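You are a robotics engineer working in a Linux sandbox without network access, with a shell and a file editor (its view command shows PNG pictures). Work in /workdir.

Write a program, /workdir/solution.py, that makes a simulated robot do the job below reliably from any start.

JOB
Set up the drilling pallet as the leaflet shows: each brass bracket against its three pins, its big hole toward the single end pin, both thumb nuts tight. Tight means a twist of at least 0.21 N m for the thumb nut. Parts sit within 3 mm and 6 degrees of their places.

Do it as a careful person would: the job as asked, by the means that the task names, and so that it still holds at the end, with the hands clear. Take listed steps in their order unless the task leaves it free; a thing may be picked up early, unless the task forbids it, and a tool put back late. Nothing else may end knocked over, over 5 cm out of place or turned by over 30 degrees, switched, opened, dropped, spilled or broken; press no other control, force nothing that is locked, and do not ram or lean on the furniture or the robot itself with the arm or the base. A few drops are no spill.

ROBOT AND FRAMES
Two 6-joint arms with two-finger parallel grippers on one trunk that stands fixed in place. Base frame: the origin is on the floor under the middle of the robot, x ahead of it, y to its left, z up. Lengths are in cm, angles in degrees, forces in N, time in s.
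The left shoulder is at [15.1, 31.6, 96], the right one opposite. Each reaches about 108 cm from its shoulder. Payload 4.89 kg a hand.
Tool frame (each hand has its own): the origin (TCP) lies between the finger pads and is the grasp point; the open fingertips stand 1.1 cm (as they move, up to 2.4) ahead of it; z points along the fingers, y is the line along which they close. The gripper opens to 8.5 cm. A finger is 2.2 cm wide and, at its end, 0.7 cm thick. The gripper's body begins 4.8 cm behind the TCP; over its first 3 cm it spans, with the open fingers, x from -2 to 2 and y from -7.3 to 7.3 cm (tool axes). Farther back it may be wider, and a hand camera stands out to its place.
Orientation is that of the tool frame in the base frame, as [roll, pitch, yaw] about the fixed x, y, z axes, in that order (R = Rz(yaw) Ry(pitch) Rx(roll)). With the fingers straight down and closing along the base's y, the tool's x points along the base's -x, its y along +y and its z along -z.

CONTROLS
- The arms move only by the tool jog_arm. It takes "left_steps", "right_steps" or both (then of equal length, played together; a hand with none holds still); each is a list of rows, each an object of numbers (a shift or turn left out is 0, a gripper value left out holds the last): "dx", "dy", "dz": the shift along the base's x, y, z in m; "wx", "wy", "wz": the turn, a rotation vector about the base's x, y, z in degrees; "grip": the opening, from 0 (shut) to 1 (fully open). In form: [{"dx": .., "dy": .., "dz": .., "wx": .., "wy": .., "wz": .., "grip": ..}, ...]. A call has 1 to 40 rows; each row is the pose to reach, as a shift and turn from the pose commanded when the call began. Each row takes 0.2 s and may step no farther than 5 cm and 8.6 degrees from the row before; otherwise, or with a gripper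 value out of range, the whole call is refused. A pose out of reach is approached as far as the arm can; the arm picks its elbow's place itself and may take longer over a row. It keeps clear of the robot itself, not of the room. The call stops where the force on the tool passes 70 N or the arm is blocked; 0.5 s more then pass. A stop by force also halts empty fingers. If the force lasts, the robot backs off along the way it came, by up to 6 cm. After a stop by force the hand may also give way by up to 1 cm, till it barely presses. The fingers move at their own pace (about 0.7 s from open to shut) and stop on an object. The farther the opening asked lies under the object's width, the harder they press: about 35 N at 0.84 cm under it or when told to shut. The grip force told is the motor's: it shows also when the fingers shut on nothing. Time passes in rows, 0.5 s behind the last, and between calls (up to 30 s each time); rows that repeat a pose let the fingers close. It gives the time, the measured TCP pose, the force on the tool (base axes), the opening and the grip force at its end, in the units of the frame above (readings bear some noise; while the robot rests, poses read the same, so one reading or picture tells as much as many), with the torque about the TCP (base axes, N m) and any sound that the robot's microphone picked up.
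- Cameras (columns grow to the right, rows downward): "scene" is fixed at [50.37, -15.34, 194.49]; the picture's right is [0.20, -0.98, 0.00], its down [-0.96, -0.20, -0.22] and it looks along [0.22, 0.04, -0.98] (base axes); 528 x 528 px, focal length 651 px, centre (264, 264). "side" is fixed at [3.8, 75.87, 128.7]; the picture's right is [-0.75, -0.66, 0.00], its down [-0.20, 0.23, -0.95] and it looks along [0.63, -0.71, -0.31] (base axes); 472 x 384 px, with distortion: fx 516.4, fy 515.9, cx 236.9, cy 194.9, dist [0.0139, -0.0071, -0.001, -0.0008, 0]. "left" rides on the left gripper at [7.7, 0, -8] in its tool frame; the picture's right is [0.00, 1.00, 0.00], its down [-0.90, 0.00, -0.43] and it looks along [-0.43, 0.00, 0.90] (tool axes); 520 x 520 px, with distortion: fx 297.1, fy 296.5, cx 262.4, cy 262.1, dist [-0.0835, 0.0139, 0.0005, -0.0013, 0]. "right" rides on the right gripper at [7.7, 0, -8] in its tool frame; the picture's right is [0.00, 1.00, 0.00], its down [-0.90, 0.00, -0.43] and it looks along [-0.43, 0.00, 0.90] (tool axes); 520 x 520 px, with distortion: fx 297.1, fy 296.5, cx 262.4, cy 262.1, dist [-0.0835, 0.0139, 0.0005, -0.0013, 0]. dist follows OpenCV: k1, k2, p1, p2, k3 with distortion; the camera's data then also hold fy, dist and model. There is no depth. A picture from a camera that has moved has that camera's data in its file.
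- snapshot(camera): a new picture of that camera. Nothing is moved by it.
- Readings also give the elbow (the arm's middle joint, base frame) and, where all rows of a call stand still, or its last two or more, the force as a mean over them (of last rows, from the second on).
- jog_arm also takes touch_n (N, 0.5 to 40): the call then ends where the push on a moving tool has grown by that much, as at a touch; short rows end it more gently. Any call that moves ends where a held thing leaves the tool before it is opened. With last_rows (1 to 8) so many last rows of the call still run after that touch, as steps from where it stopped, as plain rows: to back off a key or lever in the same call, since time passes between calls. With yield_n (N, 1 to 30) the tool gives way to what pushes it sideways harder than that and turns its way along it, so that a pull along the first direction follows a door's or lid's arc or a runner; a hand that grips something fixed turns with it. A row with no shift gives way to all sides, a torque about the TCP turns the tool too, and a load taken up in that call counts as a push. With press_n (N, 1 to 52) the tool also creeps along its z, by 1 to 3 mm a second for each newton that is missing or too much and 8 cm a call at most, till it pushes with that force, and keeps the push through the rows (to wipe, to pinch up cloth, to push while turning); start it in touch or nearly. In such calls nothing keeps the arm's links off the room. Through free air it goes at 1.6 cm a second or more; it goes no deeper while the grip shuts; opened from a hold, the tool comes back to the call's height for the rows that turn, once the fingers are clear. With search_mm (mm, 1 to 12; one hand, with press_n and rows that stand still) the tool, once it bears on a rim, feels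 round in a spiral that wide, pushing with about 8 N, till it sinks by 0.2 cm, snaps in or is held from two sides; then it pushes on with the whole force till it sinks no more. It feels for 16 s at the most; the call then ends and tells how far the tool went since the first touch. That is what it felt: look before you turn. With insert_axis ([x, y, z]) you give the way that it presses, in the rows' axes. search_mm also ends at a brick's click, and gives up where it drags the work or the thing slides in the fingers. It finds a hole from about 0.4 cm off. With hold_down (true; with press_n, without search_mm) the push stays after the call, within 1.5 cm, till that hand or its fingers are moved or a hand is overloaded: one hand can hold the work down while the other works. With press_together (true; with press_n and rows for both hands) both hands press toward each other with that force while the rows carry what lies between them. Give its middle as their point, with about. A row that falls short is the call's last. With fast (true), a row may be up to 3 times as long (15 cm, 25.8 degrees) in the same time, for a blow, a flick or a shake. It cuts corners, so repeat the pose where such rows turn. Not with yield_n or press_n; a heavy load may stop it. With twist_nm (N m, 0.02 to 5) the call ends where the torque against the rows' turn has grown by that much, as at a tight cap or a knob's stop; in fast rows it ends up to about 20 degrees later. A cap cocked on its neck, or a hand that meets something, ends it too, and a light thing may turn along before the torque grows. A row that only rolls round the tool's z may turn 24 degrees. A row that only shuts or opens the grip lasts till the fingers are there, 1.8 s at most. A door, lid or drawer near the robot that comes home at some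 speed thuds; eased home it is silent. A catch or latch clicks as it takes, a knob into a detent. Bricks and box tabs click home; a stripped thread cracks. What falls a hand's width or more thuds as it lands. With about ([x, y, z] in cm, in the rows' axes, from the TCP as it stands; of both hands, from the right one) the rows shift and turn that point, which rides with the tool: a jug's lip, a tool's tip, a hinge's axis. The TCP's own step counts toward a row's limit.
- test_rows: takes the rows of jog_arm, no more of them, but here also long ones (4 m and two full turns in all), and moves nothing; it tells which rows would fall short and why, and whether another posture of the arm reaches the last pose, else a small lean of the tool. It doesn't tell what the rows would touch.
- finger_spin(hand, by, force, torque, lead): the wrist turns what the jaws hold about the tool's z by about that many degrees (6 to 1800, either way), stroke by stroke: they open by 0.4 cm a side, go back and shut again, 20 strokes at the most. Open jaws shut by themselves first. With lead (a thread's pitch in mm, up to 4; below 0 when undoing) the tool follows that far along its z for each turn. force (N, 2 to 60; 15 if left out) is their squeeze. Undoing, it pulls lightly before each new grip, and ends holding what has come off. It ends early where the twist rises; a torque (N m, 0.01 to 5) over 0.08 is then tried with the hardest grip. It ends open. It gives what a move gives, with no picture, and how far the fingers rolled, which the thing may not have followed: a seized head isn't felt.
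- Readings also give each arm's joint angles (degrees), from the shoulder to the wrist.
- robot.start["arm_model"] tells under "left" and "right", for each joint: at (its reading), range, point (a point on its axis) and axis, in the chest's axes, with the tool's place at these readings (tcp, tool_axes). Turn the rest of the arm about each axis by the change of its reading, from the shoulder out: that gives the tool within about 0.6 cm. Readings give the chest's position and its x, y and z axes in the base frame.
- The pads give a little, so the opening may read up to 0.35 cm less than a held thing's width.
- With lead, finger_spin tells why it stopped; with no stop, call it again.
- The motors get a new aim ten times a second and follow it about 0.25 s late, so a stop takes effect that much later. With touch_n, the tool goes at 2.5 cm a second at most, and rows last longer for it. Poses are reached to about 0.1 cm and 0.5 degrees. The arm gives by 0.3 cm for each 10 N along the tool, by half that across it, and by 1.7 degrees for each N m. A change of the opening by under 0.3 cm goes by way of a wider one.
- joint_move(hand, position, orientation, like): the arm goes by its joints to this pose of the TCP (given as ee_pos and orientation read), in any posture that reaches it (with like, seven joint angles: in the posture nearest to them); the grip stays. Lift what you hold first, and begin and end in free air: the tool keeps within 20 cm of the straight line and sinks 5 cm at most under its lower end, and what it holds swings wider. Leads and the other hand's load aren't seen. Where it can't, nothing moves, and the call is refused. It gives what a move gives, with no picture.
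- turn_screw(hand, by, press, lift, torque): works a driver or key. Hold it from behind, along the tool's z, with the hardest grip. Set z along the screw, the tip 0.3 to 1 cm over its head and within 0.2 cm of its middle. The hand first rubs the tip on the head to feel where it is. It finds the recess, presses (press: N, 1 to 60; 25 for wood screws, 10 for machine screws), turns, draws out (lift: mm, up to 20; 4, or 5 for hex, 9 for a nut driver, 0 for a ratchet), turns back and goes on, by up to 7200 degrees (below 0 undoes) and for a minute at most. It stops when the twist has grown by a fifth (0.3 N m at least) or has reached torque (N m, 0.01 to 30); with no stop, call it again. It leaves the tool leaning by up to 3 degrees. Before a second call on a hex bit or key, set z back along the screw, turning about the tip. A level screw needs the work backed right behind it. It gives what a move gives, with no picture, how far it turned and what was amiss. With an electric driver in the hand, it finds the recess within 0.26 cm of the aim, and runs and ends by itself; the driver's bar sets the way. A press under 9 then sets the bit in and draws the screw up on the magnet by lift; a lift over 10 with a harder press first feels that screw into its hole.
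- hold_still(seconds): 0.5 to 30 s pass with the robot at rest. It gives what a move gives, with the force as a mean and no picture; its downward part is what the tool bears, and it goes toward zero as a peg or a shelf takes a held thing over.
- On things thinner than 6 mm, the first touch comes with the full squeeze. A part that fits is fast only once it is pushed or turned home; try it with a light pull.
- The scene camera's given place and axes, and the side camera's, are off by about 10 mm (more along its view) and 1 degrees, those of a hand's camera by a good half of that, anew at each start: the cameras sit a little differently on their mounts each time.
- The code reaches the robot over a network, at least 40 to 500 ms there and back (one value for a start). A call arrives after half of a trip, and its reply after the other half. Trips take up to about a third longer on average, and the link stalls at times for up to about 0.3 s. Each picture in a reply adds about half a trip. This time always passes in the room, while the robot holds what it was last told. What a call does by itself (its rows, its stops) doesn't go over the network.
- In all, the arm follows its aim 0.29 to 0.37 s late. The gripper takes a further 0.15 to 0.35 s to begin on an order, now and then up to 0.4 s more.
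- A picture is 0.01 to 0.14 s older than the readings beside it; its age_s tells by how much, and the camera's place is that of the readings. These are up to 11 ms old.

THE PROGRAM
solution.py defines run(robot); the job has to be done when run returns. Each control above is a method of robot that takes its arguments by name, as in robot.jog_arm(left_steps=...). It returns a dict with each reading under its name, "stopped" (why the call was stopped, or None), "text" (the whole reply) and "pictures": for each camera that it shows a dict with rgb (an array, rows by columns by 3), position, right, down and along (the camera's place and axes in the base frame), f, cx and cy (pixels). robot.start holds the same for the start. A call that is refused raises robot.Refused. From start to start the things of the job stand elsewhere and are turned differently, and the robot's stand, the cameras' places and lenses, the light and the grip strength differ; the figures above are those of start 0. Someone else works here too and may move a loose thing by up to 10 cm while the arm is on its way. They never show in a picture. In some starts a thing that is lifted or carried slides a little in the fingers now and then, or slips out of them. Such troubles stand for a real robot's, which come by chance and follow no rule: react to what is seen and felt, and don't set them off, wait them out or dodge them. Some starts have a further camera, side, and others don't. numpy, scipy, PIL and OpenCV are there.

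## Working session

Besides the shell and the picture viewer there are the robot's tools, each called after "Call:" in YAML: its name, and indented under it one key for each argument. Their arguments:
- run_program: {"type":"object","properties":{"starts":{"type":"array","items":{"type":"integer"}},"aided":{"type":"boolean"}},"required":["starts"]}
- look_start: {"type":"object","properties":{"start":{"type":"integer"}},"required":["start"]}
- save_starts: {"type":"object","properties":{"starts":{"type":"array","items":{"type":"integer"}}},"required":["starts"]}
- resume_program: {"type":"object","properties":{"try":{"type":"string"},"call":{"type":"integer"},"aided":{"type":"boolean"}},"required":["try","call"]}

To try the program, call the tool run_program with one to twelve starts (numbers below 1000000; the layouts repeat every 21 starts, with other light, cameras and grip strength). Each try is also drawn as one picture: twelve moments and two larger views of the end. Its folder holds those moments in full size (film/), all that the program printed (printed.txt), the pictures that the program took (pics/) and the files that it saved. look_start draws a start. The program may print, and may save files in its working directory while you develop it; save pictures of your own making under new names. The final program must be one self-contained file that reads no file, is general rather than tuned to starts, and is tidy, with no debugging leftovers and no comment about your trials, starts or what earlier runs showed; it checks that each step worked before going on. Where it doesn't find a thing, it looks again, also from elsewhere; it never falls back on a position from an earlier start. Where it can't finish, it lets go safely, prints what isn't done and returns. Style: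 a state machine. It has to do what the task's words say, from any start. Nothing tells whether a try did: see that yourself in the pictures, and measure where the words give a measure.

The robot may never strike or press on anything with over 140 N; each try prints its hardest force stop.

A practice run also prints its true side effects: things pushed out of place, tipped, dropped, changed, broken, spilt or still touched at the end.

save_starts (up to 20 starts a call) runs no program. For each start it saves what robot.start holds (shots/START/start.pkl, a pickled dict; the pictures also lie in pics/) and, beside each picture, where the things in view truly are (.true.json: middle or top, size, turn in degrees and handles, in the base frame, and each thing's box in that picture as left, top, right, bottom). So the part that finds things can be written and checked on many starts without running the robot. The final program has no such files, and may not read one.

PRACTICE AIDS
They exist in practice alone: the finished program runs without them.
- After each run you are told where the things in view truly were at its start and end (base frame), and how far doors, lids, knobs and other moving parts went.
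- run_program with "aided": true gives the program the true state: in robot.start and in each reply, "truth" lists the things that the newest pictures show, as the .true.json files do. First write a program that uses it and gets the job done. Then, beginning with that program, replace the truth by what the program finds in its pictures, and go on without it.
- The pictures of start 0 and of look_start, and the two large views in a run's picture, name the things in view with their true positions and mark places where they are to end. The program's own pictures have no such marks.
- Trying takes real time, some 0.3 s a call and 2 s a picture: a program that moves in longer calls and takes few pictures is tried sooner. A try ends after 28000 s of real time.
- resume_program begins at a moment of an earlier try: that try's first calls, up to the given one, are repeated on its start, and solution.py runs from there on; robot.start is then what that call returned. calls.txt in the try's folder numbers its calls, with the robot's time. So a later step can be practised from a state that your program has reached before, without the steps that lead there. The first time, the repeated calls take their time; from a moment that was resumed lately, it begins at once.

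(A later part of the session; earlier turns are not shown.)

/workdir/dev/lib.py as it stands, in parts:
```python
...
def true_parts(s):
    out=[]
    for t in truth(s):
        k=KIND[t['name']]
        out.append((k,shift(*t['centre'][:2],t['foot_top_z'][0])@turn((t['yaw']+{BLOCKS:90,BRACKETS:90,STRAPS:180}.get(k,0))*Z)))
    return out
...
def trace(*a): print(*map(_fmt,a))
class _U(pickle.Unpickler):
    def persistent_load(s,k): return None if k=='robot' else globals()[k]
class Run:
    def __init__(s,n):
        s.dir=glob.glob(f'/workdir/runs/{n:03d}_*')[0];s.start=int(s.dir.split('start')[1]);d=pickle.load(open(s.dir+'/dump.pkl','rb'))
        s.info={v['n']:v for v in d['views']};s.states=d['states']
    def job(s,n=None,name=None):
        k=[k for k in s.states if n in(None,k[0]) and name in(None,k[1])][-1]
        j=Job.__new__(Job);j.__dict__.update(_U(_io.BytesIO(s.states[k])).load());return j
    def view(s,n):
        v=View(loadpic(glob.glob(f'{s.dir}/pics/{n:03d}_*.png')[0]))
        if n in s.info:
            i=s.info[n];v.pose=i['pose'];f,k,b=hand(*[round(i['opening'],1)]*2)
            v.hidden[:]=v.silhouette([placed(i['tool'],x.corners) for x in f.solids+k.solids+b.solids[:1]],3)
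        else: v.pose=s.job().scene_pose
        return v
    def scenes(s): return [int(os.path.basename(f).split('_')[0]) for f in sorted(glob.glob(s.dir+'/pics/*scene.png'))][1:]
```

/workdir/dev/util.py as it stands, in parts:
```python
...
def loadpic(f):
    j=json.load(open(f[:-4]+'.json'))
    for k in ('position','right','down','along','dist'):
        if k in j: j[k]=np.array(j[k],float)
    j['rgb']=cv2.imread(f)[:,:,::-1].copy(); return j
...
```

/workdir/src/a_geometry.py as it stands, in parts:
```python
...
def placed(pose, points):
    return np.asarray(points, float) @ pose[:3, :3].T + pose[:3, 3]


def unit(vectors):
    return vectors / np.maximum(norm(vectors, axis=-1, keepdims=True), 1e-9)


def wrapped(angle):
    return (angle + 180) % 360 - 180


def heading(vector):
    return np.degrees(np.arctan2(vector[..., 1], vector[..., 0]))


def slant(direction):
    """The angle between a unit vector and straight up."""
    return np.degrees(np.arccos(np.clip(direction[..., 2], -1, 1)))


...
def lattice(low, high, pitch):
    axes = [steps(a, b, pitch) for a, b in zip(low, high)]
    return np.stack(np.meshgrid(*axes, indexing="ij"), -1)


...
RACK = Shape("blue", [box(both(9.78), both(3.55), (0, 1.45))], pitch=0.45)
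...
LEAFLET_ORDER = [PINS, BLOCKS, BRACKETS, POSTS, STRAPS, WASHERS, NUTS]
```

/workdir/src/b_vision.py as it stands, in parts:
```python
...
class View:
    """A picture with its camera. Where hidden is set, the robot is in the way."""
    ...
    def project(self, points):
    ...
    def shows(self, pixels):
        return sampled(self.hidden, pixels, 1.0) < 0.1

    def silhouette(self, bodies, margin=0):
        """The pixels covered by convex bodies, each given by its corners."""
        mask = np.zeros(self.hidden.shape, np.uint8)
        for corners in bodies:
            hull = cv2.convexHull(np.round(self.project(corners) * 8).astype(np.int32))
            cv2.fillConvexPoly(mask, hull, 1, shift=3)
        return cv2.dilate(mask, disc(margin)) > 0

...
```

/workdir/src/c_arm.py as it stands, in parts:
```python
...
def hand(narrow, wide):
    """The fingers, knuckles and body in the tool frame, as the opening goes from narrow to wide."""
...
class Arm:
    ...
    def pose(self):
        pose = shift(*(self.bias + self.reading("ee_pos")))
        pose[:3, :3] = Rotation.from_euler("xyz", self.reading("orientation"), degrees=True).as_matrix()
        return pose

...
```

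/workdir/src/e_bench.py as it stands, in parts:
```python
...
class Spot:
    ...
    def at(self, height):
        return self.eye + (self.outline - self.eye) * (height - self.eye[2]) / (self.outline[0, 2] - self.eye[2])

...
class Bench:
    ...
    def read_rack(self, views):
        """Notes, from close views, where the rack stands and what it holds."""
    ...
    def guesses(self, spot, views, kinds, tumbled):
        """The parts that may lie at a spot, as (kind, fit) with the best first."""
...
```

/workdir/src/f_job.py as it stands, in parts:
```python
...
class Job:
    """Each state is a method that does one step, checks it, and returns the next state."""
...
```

```bash
cd /workdir; ls -la --time-style=full-iso runs/009*/ | head; ls runs/009*/pics | tr '\n' ' '; cat runs/009*/log.txt | cut -c1-200
```

```text
total 4180
drwxr-xr-x 4 agent agent    4096 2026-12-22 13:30:02.366745216 +0000 .
drwxr-xr-x 8 agent agent    4096 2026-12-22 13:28:20.286749801 +0000 ..
-rw-r--r-- 1 agent agent     431 1970-01-01 00:00:00.000000000 +0000 calls.txt
-rw-r--r-- 1 agent agent 3068209 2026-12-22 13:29:50.475046157 +0000 dump.pkl
drwxr-xr-x 2 agent agent    4096 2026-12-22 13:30:02.358745217 +0000 film
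-rw-r--r-- 1 agent agent 1111254 1970-01-01 00:00:00.000000000 +0000 film.png
-rw-r--r-- 1 agent agent    1622 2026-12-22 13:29:50.466745751 +0000 log.txt
drwxr-xr-x 2 agent agent    4096 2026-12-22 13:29:49.602720438 +0000 pics
-rw-r--r-- 1 agent agent      25 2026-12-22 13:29:50.475046157 +0000 printed.txt
000_left.json 000_left.png 000_right.json 000_right.png 000_scene.json 000_scene.png 000_side.json 000_side.png 004_scene.json 004_scene.png 007_right.json 007_right.png 010_right.json 010_right.png 012_right.json 012_right.png 015_right.json 015_right.png 018_right.json 018_right.png 023_left.json 023_left.png 026_left.json 026_left.png 028_left.json 028_left.png 031_left.json 031_left.png 033_left.json 033_left.png   0 0s == find_pallet
  1 2s   .jog_ r 7  [41.99 -46.03 99.91] F [0.00 0.00 0.30] T [0.03 0.02 -0.01] o 8.50  
  2 5s   .jog_ l 11  [42.03 45.92 100.08] F [-0.40 -0.20 0.60] T [0.00 0.05 -0.01] o 8.51  
  3 5s   .snap scene
  4 11s   .jog_ r 16  [82.58 -19.84 102.92] F [0.00 0.20 -0.50] T [0.02 -0.01 0.00] o 8.50  
  5 11s   .snap right
  6 18s   .jog_ r 25  [82.03 -31.70 87.26] F [-0.60 0.70 0.20] T [0.01 0.04 0.02] o 8.50  
  7 18s   .snap right
  8 21s   .jog_ r 10  [78.11 -19.17 89.81] F [-0.20 -0.10 -1.30] T [0.00 0.03 0.01] o 8.50  
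  9 21s   .snap right
 10 26s   .jog_ r 16  [84.91 -26.32 90.57] F [0.00 0.10 0.20] T [-0.02 -0.02 0.03] o 8.50  
 11 26s   .snap right
 12 31s   .jog_ r 20  [79.48 -27.95 89.04] F [0.00 -0.40 -0.20] T [0.00 -0.02 -0.01] o 8.50  
 13 31s   .snap right
 13 31s calibrated right [8 4 8 7 7] 0.08 (84.48,-21.55,76.28 y90.0 t0.0)
 14 37s   .jog_ r 22  [42.00 -46.00 100.01] F [0.10 0.00 -0.50] T [0.02 0.04 -0.04] o 8.50  
 15 45s   .jog_ l 32  [79.03 -19.20 101.22] F [-0.20 -0.60 0.30] T [0.01 -0.02 0.00] o 8.51  
 16 45s   .snap left
 17 53s   .jog_ l 33  [81.20 -13.62 89.12] F [0.20 0.50 1.10] T [0.00 0.00 0.02] o 8.51  
 18 53s   .snap left
 19 57s   .jog_ l 14  [77.84 -18.16 89.63] F [0.70 0.70 0.50] T [-0.02 0.01 -0.01] o 8.51  
 20 57s   .snap left
 21 62s   .jog_ l 22  [76.49 -20.43 89.31] F [-0.40 -0.90 0.10] T [0.04 0.00 0.02] o 8.51  
 22 62s   .snap left
 23 67s   .jog_ l 18  [86.69 -11.22 87.29] F [-0.80 0.50 -0.80] T [0.03 0.02 0.02] o 8.51  
 24 67s   .snap left
 24 67s calibrated left [8 5 7 5 4] 0.11 (84.47,-21.53,76.25 y90.1 t0.0)
 24 67s    cpu 5.63
```

Call:
run_program:
  starts: [3,7]

```text
start 3: the program ran to its end; ended at 74 s after 24 calls; force stops 0; side effects: none; picture: runs/010_start3/film.png
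truly, at the start (base frame, cm): locating pin middle [74.6, 13.1, 76.3], turned -78.0 degrees; locating pin middle [78.3, 13.9, 76.3], turned -78.0 degrees; locating pin middle [82.0, 14.7, 76.3], turned -78.0 degrees; heel post middle [89.8, 4.1, 77.1], turned 170.0 degrees; rest block middle [88.3, -38.3, 74.6], turned 141.0 degrees; brass bracket middle [68.9, -13.8, 75.8], turned -86.0 degrees; strap clamp middle [96.6, -32.9, 74.6], turned 101.0 degrees; thick washer middle [90.3, 16.5, 76.8], turned -78.0 degrees; locating pin middle [75.5, 9.2, 76.3], turned -78.0 degrees; locating pin middle [79.2, 10.0, 76.3], turned -78.0 degrees; locating pin middle [82.9, 10.8, 76.3], turned -78.0 degrees; heel post middle [99.0, -15.8, 77.1], turned 100.0 degrees; rest block middle [96.5, -4.4, 74.6], turned 26.0 degrees; brass bracket middle [67.4, -30.6, 75.8], turned -20.0 degrees; strap clamp middle [98.1, -24.9, 74.6], turned 12.0 degrees; thick washer middle [91.2, 12.6, 76.8], turned -78.0 degrees
truly, at the end (base frame, cm): locating pin middle [74.6, 13.1, 76.3], turned -78.0 degrees; locating pin middle [78.3, 13.9, 76.3], turned -78.0 degrees; locating pin middle [82.0, 14.7, 76.3], turned -78.0 degrees; heel post middle [89.8, 4.1, 77.1], turned 170.0 degrees; rest block middle [88.3, -38.3, 74.6], turned 141.0 degrees; brass bracket middle [68.9, -13.8, 75.8], turned -86.0 degrees; strap clamp middle [96.6, -32.9, 74.6], turned 101.0 degrees; thick washer middle [90.3, 16.5, 76.8], turned -78.0 degrees; locating pin middle [75.5, 9.2, 76.3], turned -78.0 degrees; locating pin middle [79.2, 10.0, 76.3], turned -78.0 degrees; locating pin middle [82.9, 10.8, 76.3], turned -78.0 degrees; heel post middle [99.0, -15.8, 77.1], turned 100.0 degrees; rest block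 middle [96.5, -4.4, 74.6], turned 26.0 degrees; brass bracket middle [67.4, -30.6, 75.8], turned -20.0 degrees; strap clamp middle [98.1, -24.9, 74.6], turned 12.0 degrees; thick washer middle [91.2, 12.6, 76.8], turned -78.0 degrees
calls 24 time 73.8 cpu 6

start 7: the program ran to its end; ended at 67 s after 24 calls; force stops 0; side effects: none; picture: runs/010_start7/film.png
truly, at the start (base frame, cm): locating pin middle [76.8, 16.5, 76.3], turned -93.0 degrees; locating pin middle [80.6, 16.3, 76.3], turned -93.0 degrees; locating pin middle [84.4, 16.1, 76.3], turned -93.0 degrees; heel post middle [71.5, -1.4, 77.1], turned -13.0 degrees; rest block middle [77.0, 0.9, 74.6], turned -172.0 degrees; brass bracket middle [73.2, -10.3, 75.8], turned 122.0 degrees; strap clamp middle [106.8, -15.6, 74.6], turned -63.0 degrees; thick washer middle [92.9, 15.7, 76.8], turned -93.0 degrees; locating pin middle [76.6, 12.5, 76.3], turned -93.0 degrees; locating pin middle [80.4, 12.3, 76.3], turned -93.0 degrees; locating pin middle [84.2, 12.1, 76.3], turned -93.0 degrees; heel post middle [82.0, -3.9, 77.1], turned 111.0 degrees; rest block middle [104.9, -7.9, 74.6], turned -84.0 degrees; brass bracket middle [72.3, -27.5, 75.8], turned 22.0 degrees; strap clamp middle [73.3, -37.8, 74.6], turned -172.0 degrees; thick washer middle [92.7, 11.7, 76.8], turned -93.0 degrees
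truly, at the end (base frame, cm): locating pin middle [76.8, 16.5, 76.3], turned -93.0 degrees; locating pin middle [80.6, 16.3, 76.3], turned -93.0 degrees; locating pin middle [84.4, 16.1, 76.3], turned -93.0 degrees; heel post middle [71.5, -1.4, 77.1], turned -13.0 degrees; rest block middle [77.0, 0.9, 74.6], turned -172.0 degrees; brass bracket middle [73.2, -10.3, 75.8], turned 122.0 degrees; strap clamp middle [106.8, -15.6, 74.6], turned -63.0 degrees; thick washer middle [92.9, 15.7, 76.8], turned -93.0 degrees; locating pin middle [76.6, 12.5, 76.3], turned -93.0 degrees; locating pin middle [80.4, 12.3, 76.3], turned -93.0 degrees; locating pin middle [84.2, 12.1, 76.3], turned -93.0 degrees; heel post middle [82.0, -3.9, 77.1], turned 111.0 degrees; rest block middle [104.9, -7.9, 74.6], turned -84.0 degrees; brass bracket middle [72.3, -27.5, 75.8], turned 22.0 degrees; strap clamp middle [73.3, -37.8, 74.6], turned -172.0 degrees; thick washer middle [92.7, 11.7, 76.8], turned -93.0 degrees
calls 24 time 66.8 cpu 6
```

```bash
cd /workdir; ls runs; grep -h -e calibrated -e TROUBLE runs/01*/log.txt
```

```text
003_start2
004_start0
005_start15
006_start15
007_start15
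009_start15
010_start3
010_start7
 13 33s calibrated right [8 4 8 7 7] 0.07 (84.50,-16.53,76.24 y89.9 t0.0)
 24 74s calibrated left [8 5 7 5 7] 0.13 (84.50,-16.48,76.23 y89.9 t0.0)
 13 31s calibrated right [8 4 7 7 7] 0.10 (89.49,-11.51,76.22 y90.0 t0.0)
 24 67s calibrated left [8 4 7 7 7] 0.08 (89.49,-11.51,76.21 y90.2 t0.0)
```

```bash
cd /workdir; head -8 runs/009*/calls.txt; tail -2 runs/009*/calls.txt; stat -c '%w %y %n' runs/010*/log.txt; python3 - <<'E'
s=open('/workdir/dev/lib.py').read()
a=s.index('class Run')
s=s[:a]+'''class Run:
    def __init__(s,n,st='*'):
        s.dir=glob.glob(f'/workdir/runs/{n:03d}_start{st}')[0];s.start=int(s.dir.split('start')[1].split('_')[0]);d=pickle.load(open(s.dir+'/dump.pkl','rb'))
        s.info={v['n']:v for v in d['views']};s.states=d['states']
        snaps=[int(l.split()[0]) for l in open(s.dir+'/log.txt') if '.snap' in l]
        fs=sorted(glob.glob(s.dir+'/pics/*.png'),key=lambda f:int(os.path.basename(f).split('_')[0]))
        s.files=dict(zip(snaps,fs[len(fs)-len(snaps):]))
    def job(s,n=None,name=None):
        k=[k for k in s.states if (n is None or k[0]<=n) and name in(None,k[1])][-1]
        j=Job.__new__(Job);j.__dict__.update(_U(_io.BytesIO(s.states[k])).load());return j
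    def view(s,n):
        v=View(loadpic(s.files[n]))
        if n in s.info:
            i=s.info[n];v.pose=i['pose'];f,k,b=hand(*[round(i['opening'],1)]*2)
            v.hidden[:]=v.silhouette([placed(i['tool'],x.corners) for x in f.solids+k.solids+b.solids[:1]],3)
        else: v.pose=s.job().scene_pose
        return v
    def scenes(s): return [n for n in s.files if n not in s.info]
'''
open('/workdir/dev/lib.py','w').write(s)
E
cd dev; cat > t.py <<'E'
from lib import *
for R in (Run(9),Run(10,3),Run(10,7)):
    b=R.job().bench;V=[R.view(n) for n in R.info];T=true_parts(R.start)
    for sp in b.spots:
        c=sp.at(75).mean(0);t=time.time()
        box_=c+lattice((-3,-3,-1),(3,3,2),3).reshape(-1,3)
        vs=sorted([v for v in V if v.shows(v.project(box_)).mean()>.95 and slant(unit(v.eye-c))<60 and norm(v.eye-c)<42],key=lambda v:norm(v.eye-c))[:3]
        k,p=min(T,key=lambda x:norm(x[1][:3,3]-c));far=norm(p[:3,3]-c)>3
        if not vs: print('no view',c,'?' if far else k.name);continue
        g=b.guesses(sp,vs,LEAFLET_ORDER,False);f=g[0][1]
        r=next((x for x in g if x[0] is not g[0][0]),None)
        r2=next((x[1] for x in g if x[0] is g[0][0] and x[1].pose[:3,0]@f.pose[:3,0]<0),'')
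        trace(len(vs),round(norm(vs[0].eye-c)),'?' if far else k,'->',g[0][0],f,'' if far else ((f.pose-p)[:2,3].round(2),wrapped(heading(f.pose[:3,0])-heading(p[:3,0]))),'|',r[0],r[1].score,r2 and (r2.score,r2.holes),time.time()-t)
    c=b.rack[:3,3]
    vs=sorted([v for v in V if v.shows(v.project(placed(b.rack,RACK.skin))).mean()>.7],key=lambda v:norm(v.eye-c))[:2]
    trace('rack',b.rack,len(vs))
    if vs: b.read_rack(vs);trace(b.rack)
E
python3 t.py
```

```text
1 2.3 s jog_arm
2 5.4 s jog_arm
3 5.6 s snapshot
4 11.4 s jog_arm
5 11.6 s snapshot
6 17.9 s jog_arm
7 18.0 s snapshot
8 21.3 s jog_arm
23 67.3 s jog_arm
24 67.5 s snapshot
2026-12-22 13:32:03.694739768 +0000 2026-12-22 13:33:39.686735457 +0000 runs/010_start3/log.txt
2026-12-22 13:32:03.978739755 +0000 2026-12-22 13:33:27.446736006 +0000 runs/010_start7/log.txt
no view [ 76.972 -51.996  75.   ] strap clamp
3 35 strap clamp -> strap clamp <(72.57,-37.80,74.08 y144.8 t0.0) e0.90 h0.80 c0.88 v1.00 S0.90> [[0.07 0.  ] -0.23] | rest block 0.27 [0.61 0.14] 2.88
2 30 bracket -> bracket <(68.10,-30.04,74.08 y32.9 t0.0) e0.73 h0.94 c0.90 v1.00 S0.73> [[0.   0.06] -0.14] | locating pin 0.20 [0.66 0.32] 1.39
2 28 bracket -> bracket <(65.23,-20.39,74.08 y-33.2 t0.0) e0.80 h0.00 c0.86 v1.00 S0.80> [[ 0.03 -0.09] -0.22] | rest block 0.22 [0.80 0.00] 1.51
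no view [66.644  4.401 75.   ] rest block
no view [72.087 11.273 75.   ] rest block
2 38 ? -> thumb nut <(95.40,-40.47,74.08 y-0.0 t0.0) e0.70 h0.91 c0.74 v1.00 S0.67>  | washer 0.20  1.37
no view [106.503 -48.944  75.   ] ?
3 22 heel post -> heel post <(72.35,-17.53,74.08 y-0.0 t0.0) e0.67 h0.00 c0.76 v1.00 S0.65> [[-0.05 -0.03] 151.99] | locating pin 0.36  1.85
2 34 heel post -> heel post <(66.86,-10.03,74.08 y0.0 t0.0) e0.74 h0.00 c0.85 v1.00 S0.74> [[-0.04  0.07] 0.03] | rest block 0.29  1.31
rack (87.43,1.54,74.08 y-4.6 t0.0) 2
socket locating pin <(79.20,0.17,74.48 y-4.1 t0.0) e0.69 h0.00 c0.62 v0.72 S0.59>
socket locating pin <(79.48,4.14,74.48 y-4.1 t0.0) e0.73 h0.00 c0.53 v0.71 S0.58>
socket locating pin <(82.99,-0.12,74.48 y-4.1 t0.0) e0.79 h0.00 c0.55 v0.72 S0.64>
socket locating pin <(83.27,3.86,74.48 y-4.1 t0.0) e0.71 h0.00 c0.39 v0.72 S0.49>
socket locating pin <(86.75,-0.39,74.48 y-4.1 t0.0) e0.77 h0.00 c0.56 v0.72 S0.63>
socket locating pin <(87.07,3.58,74.48 y-4.1 t0.0) e0.71 h0.00 c0.36 v0.72 S0.47>
socket locating pin <(90.87,-0.66,74.48 y-4.1 t0.0) e0.18 h0.00 c0.04 v0.72 S0.08>
socket locating pin <(91.15,3.33,74.48 y-4.1 t0.0) e0.10 h0.00 c0.11 v0.72 S0.05>
socket washer <(95.23,-0.99,76.68 y-4.1 t0.0) e0.69 h0.49 c0.69 v1.00 S0.63>
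socket washer <(95.54,2.99,76.68 y-4.1 t0.0) e0.67 h0.50 c0.64 v1.00 S0.59>
(87.43,1.61,74.08 y-4.1 t0.0)
2 36 strap clamp -> strap clamp <(96.53,-32.87,74.04 y-78.5 t0.0) e0.87 h0.77 c0.90 v1.00 S0.87> [[-0.07  0.03] 0.46] | rest block 0.30 [0.63 0.47] 2.06
3 33 strap clamp -> strap clamp <(98.09,-24.88,74.04 y-168.0 t0.0) e0.90 h0.81 c0.90 v1.00 S0.90> [[-0.01  0.02] 0.04] | rest block 0.27 [0.56 0.08] 2.92
2 38 bracket -> bracket <(67.38,-30.58,74.04 y69.9 t0.0) e0.68 h0.00 c0.85 v1.00 S0.68> [[-0.02  0.02] -0.11] | rest block 0.19 [0.68 0.00] 1.96
3 23 bracket -> bracket <(68.88,-13.81,74.04 y3.9 t0.0) e0.77 h0.79 c0.82 v1.00 S0.77> [[-0.02 -0.01] -0.07] | locating pin 0.20 [0.70 0.22] 2.46
no view [ 88.243 -38.705  75.   ] rest block
3 34 rest block -> rest block <(96.50,-4.52,74.04 y114.9 t0.0) e0.80 h0.65 c0.68 v1.00 S0.73> [[ 0.   -0.12] -1.05] | washer 0.37  2.55
no view [ 91.214 -48.279  75.   ] ?
no view [ 83.177 -46.479  75.   ] ?
1 32 heel post -> heel post <(90.06,4.19,74.04 y0.1 t0.0) e0.67 h0.00 c0.84 v1.00 S0.67> [[0.26 0.09] -169.93] | rest block 0.53  0.56
3 28 heel post -> heel post <(99.01,-15.82,74.04 y-0.1 t0.0) e0.58 h0.00 c0.84 v1.00 S0.58> [[ 0.01 -0.02] -100.05] | locating pin 0.30  1.63
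rack (82.98,12.74,74.04 y12.3 t0.0) 2
socket locating pin <(75.49,9.09,74.44 y12.4 t0.0) e0.78 h0.00 c0.61 v0.72 S0.67>
socket locating pin <(74.60,13.01,74.44 y12.4 t0.0) e0.69 h0.00 c0.33 v0.64 S0.45>
socket locating pin <(79.19,9.89,74.44 y12.4 t0.0) e0.74 h0.00 c0.53 v0.72 S0.59>
socket locating pin <(78.33,13.82,74.44 y12.4 t0.0) e0.74 h0.00 c0.24 v0.64 S0.43>
socket locating pin <(82.89,10.71,74.44 y12.4 t0.0) e0.71 h0.00 c0.54 v0.72 S0.57>
socket locating pin <(82.03,14.63,74.44 y12.4 t0.0) e0.72 h0.00 c0.31 v0.66 S0.46>
socket locating pin <(86.91,11.62,74.44 y12.4 t0.0) e0.07 h0.00 c0.00 v0.72 S0.03>
socket locating pin <(86.05,15.52,74.44 y12.4 t0.0) e0.12 h0.00 c0.10 v0.72 S0.06>
socket washer <(91.21,12.54,76.64 y12.4 t0.0) e0.82 h0.60 c0.66 v1.00 S0.74>
socket washer <(90.35,16.46,76.64 y12.4 t0.0) e0.68 h0.63 c0.60 v1.00 S0.57>
(82.96,12.82,74.04 y12.4 t0.0)
no view [ 73.227 -37.655  75.   ] strap clamp
3 31 strap clamp -> strap clamp <(106.68,-15.54,74.02 y117.4 t0.0) e0.86 h0.74 c0.91 v1.00 S0.86> [[-0.12  0.06] 0.38] | rest block 0.28 [0.61 0.08] 2.95
1 40 bracket -> bracket <(72.31,-27.50,74.02 y112.2 t0.0) e0.71 h0.83 c0.89 v1.00 S0.71> [[ 0.01 -0.  ] 0.22] | rest block 0.22 [0.62 0.27] 0.78
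3 25 bracket -> bracket <(73.20,-10.28,74.02 y-147.7 t0.0) e0.77 h0.57 c0.91 v1.00 S0.77> [[0.   0.02] 0.30] | rest block 0.21 [0.75 0.18] 2.43
2 30 rest block -> rest block <(76.96,0.79,74.02 y98.4 t0.0) e0.81 h0.68 c0.77 v1.00 S0.79> [[-0.04 -0.11] -179.56] | washer 0.39  1.44
no view [94.453 34.736 75.   ] ?
3 29 rest block -> rest block <(104.92,-7.94,74.02 y5.8 t0.0) e0.70 h0.61 c0.64 v1.00 S0.62> [[ 0.02 -0.04] -0.21] | washer 0.32  1.60
1 42 ? -> thumb nut <(85.89,-37.12,74.02 y-0.0 t0.0) e0.76 h0.73 c0.83 v1.00 S0.76>  | washer 0.34  0.44
no view [ 93.47  -39.126  75.   ] ?
no view [71.87  -1.401 75.   ] heel post
rack (84.73,14.03,74.02 y-2.7 t0.0) 2
socket locating pin <(76.54,12.40,74.42 y-2.5 t0.0) e0.77 h0.00 c0.61 v0.72 S0.66>
socket locating pin <(76.69,16.42,74.42 y-2.5 t0.0) e0.74 h0.00 c0.31 v0.62 S0.47>
socket locating pin <(80.32,12.23,74.42 y-2.5 t0.0) e0.75 h0.00 c0.61 v0.72 S0.64>
socket locating pin <(80.48,16.23,74.42 y-2.5 t0.0) e0.63 h0.00 c0.44 v0.66 S0.46>
socket locating pin <(84.11,12.06,74.42 y-2.5 t0.0) e0.79 h0.00 c0.60 v0.72 S0.67>
socket locating pin <(84.27,16.05,74.42 y-2.5 t0.0) e0.58 h0.00 c0.43 v0.72 S0.42>
socket locating pin <(88.20,11.91,74.42 y-2.5 t0.0) e0.10 h0.00 c0.07 v0.72 S0.05>
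socket locating pin <(88.38,15.92,74.42 y-2.5 t0.0) e0.13 h0.00 c0.11 v0.72 S0.06>
socket washer <(92.58,11.72,76.62 y-2.5 t0.0) e0.67 h0.73 c0.67 v1.00 S0.61>
socket washer <(92.75,15.69,76.62 y-2.5 t0.0) e0.60 h0.68 c0.60 v1.00 S0.51>
(84.71,14.08,74.02 y-2.5 t0.0)
```

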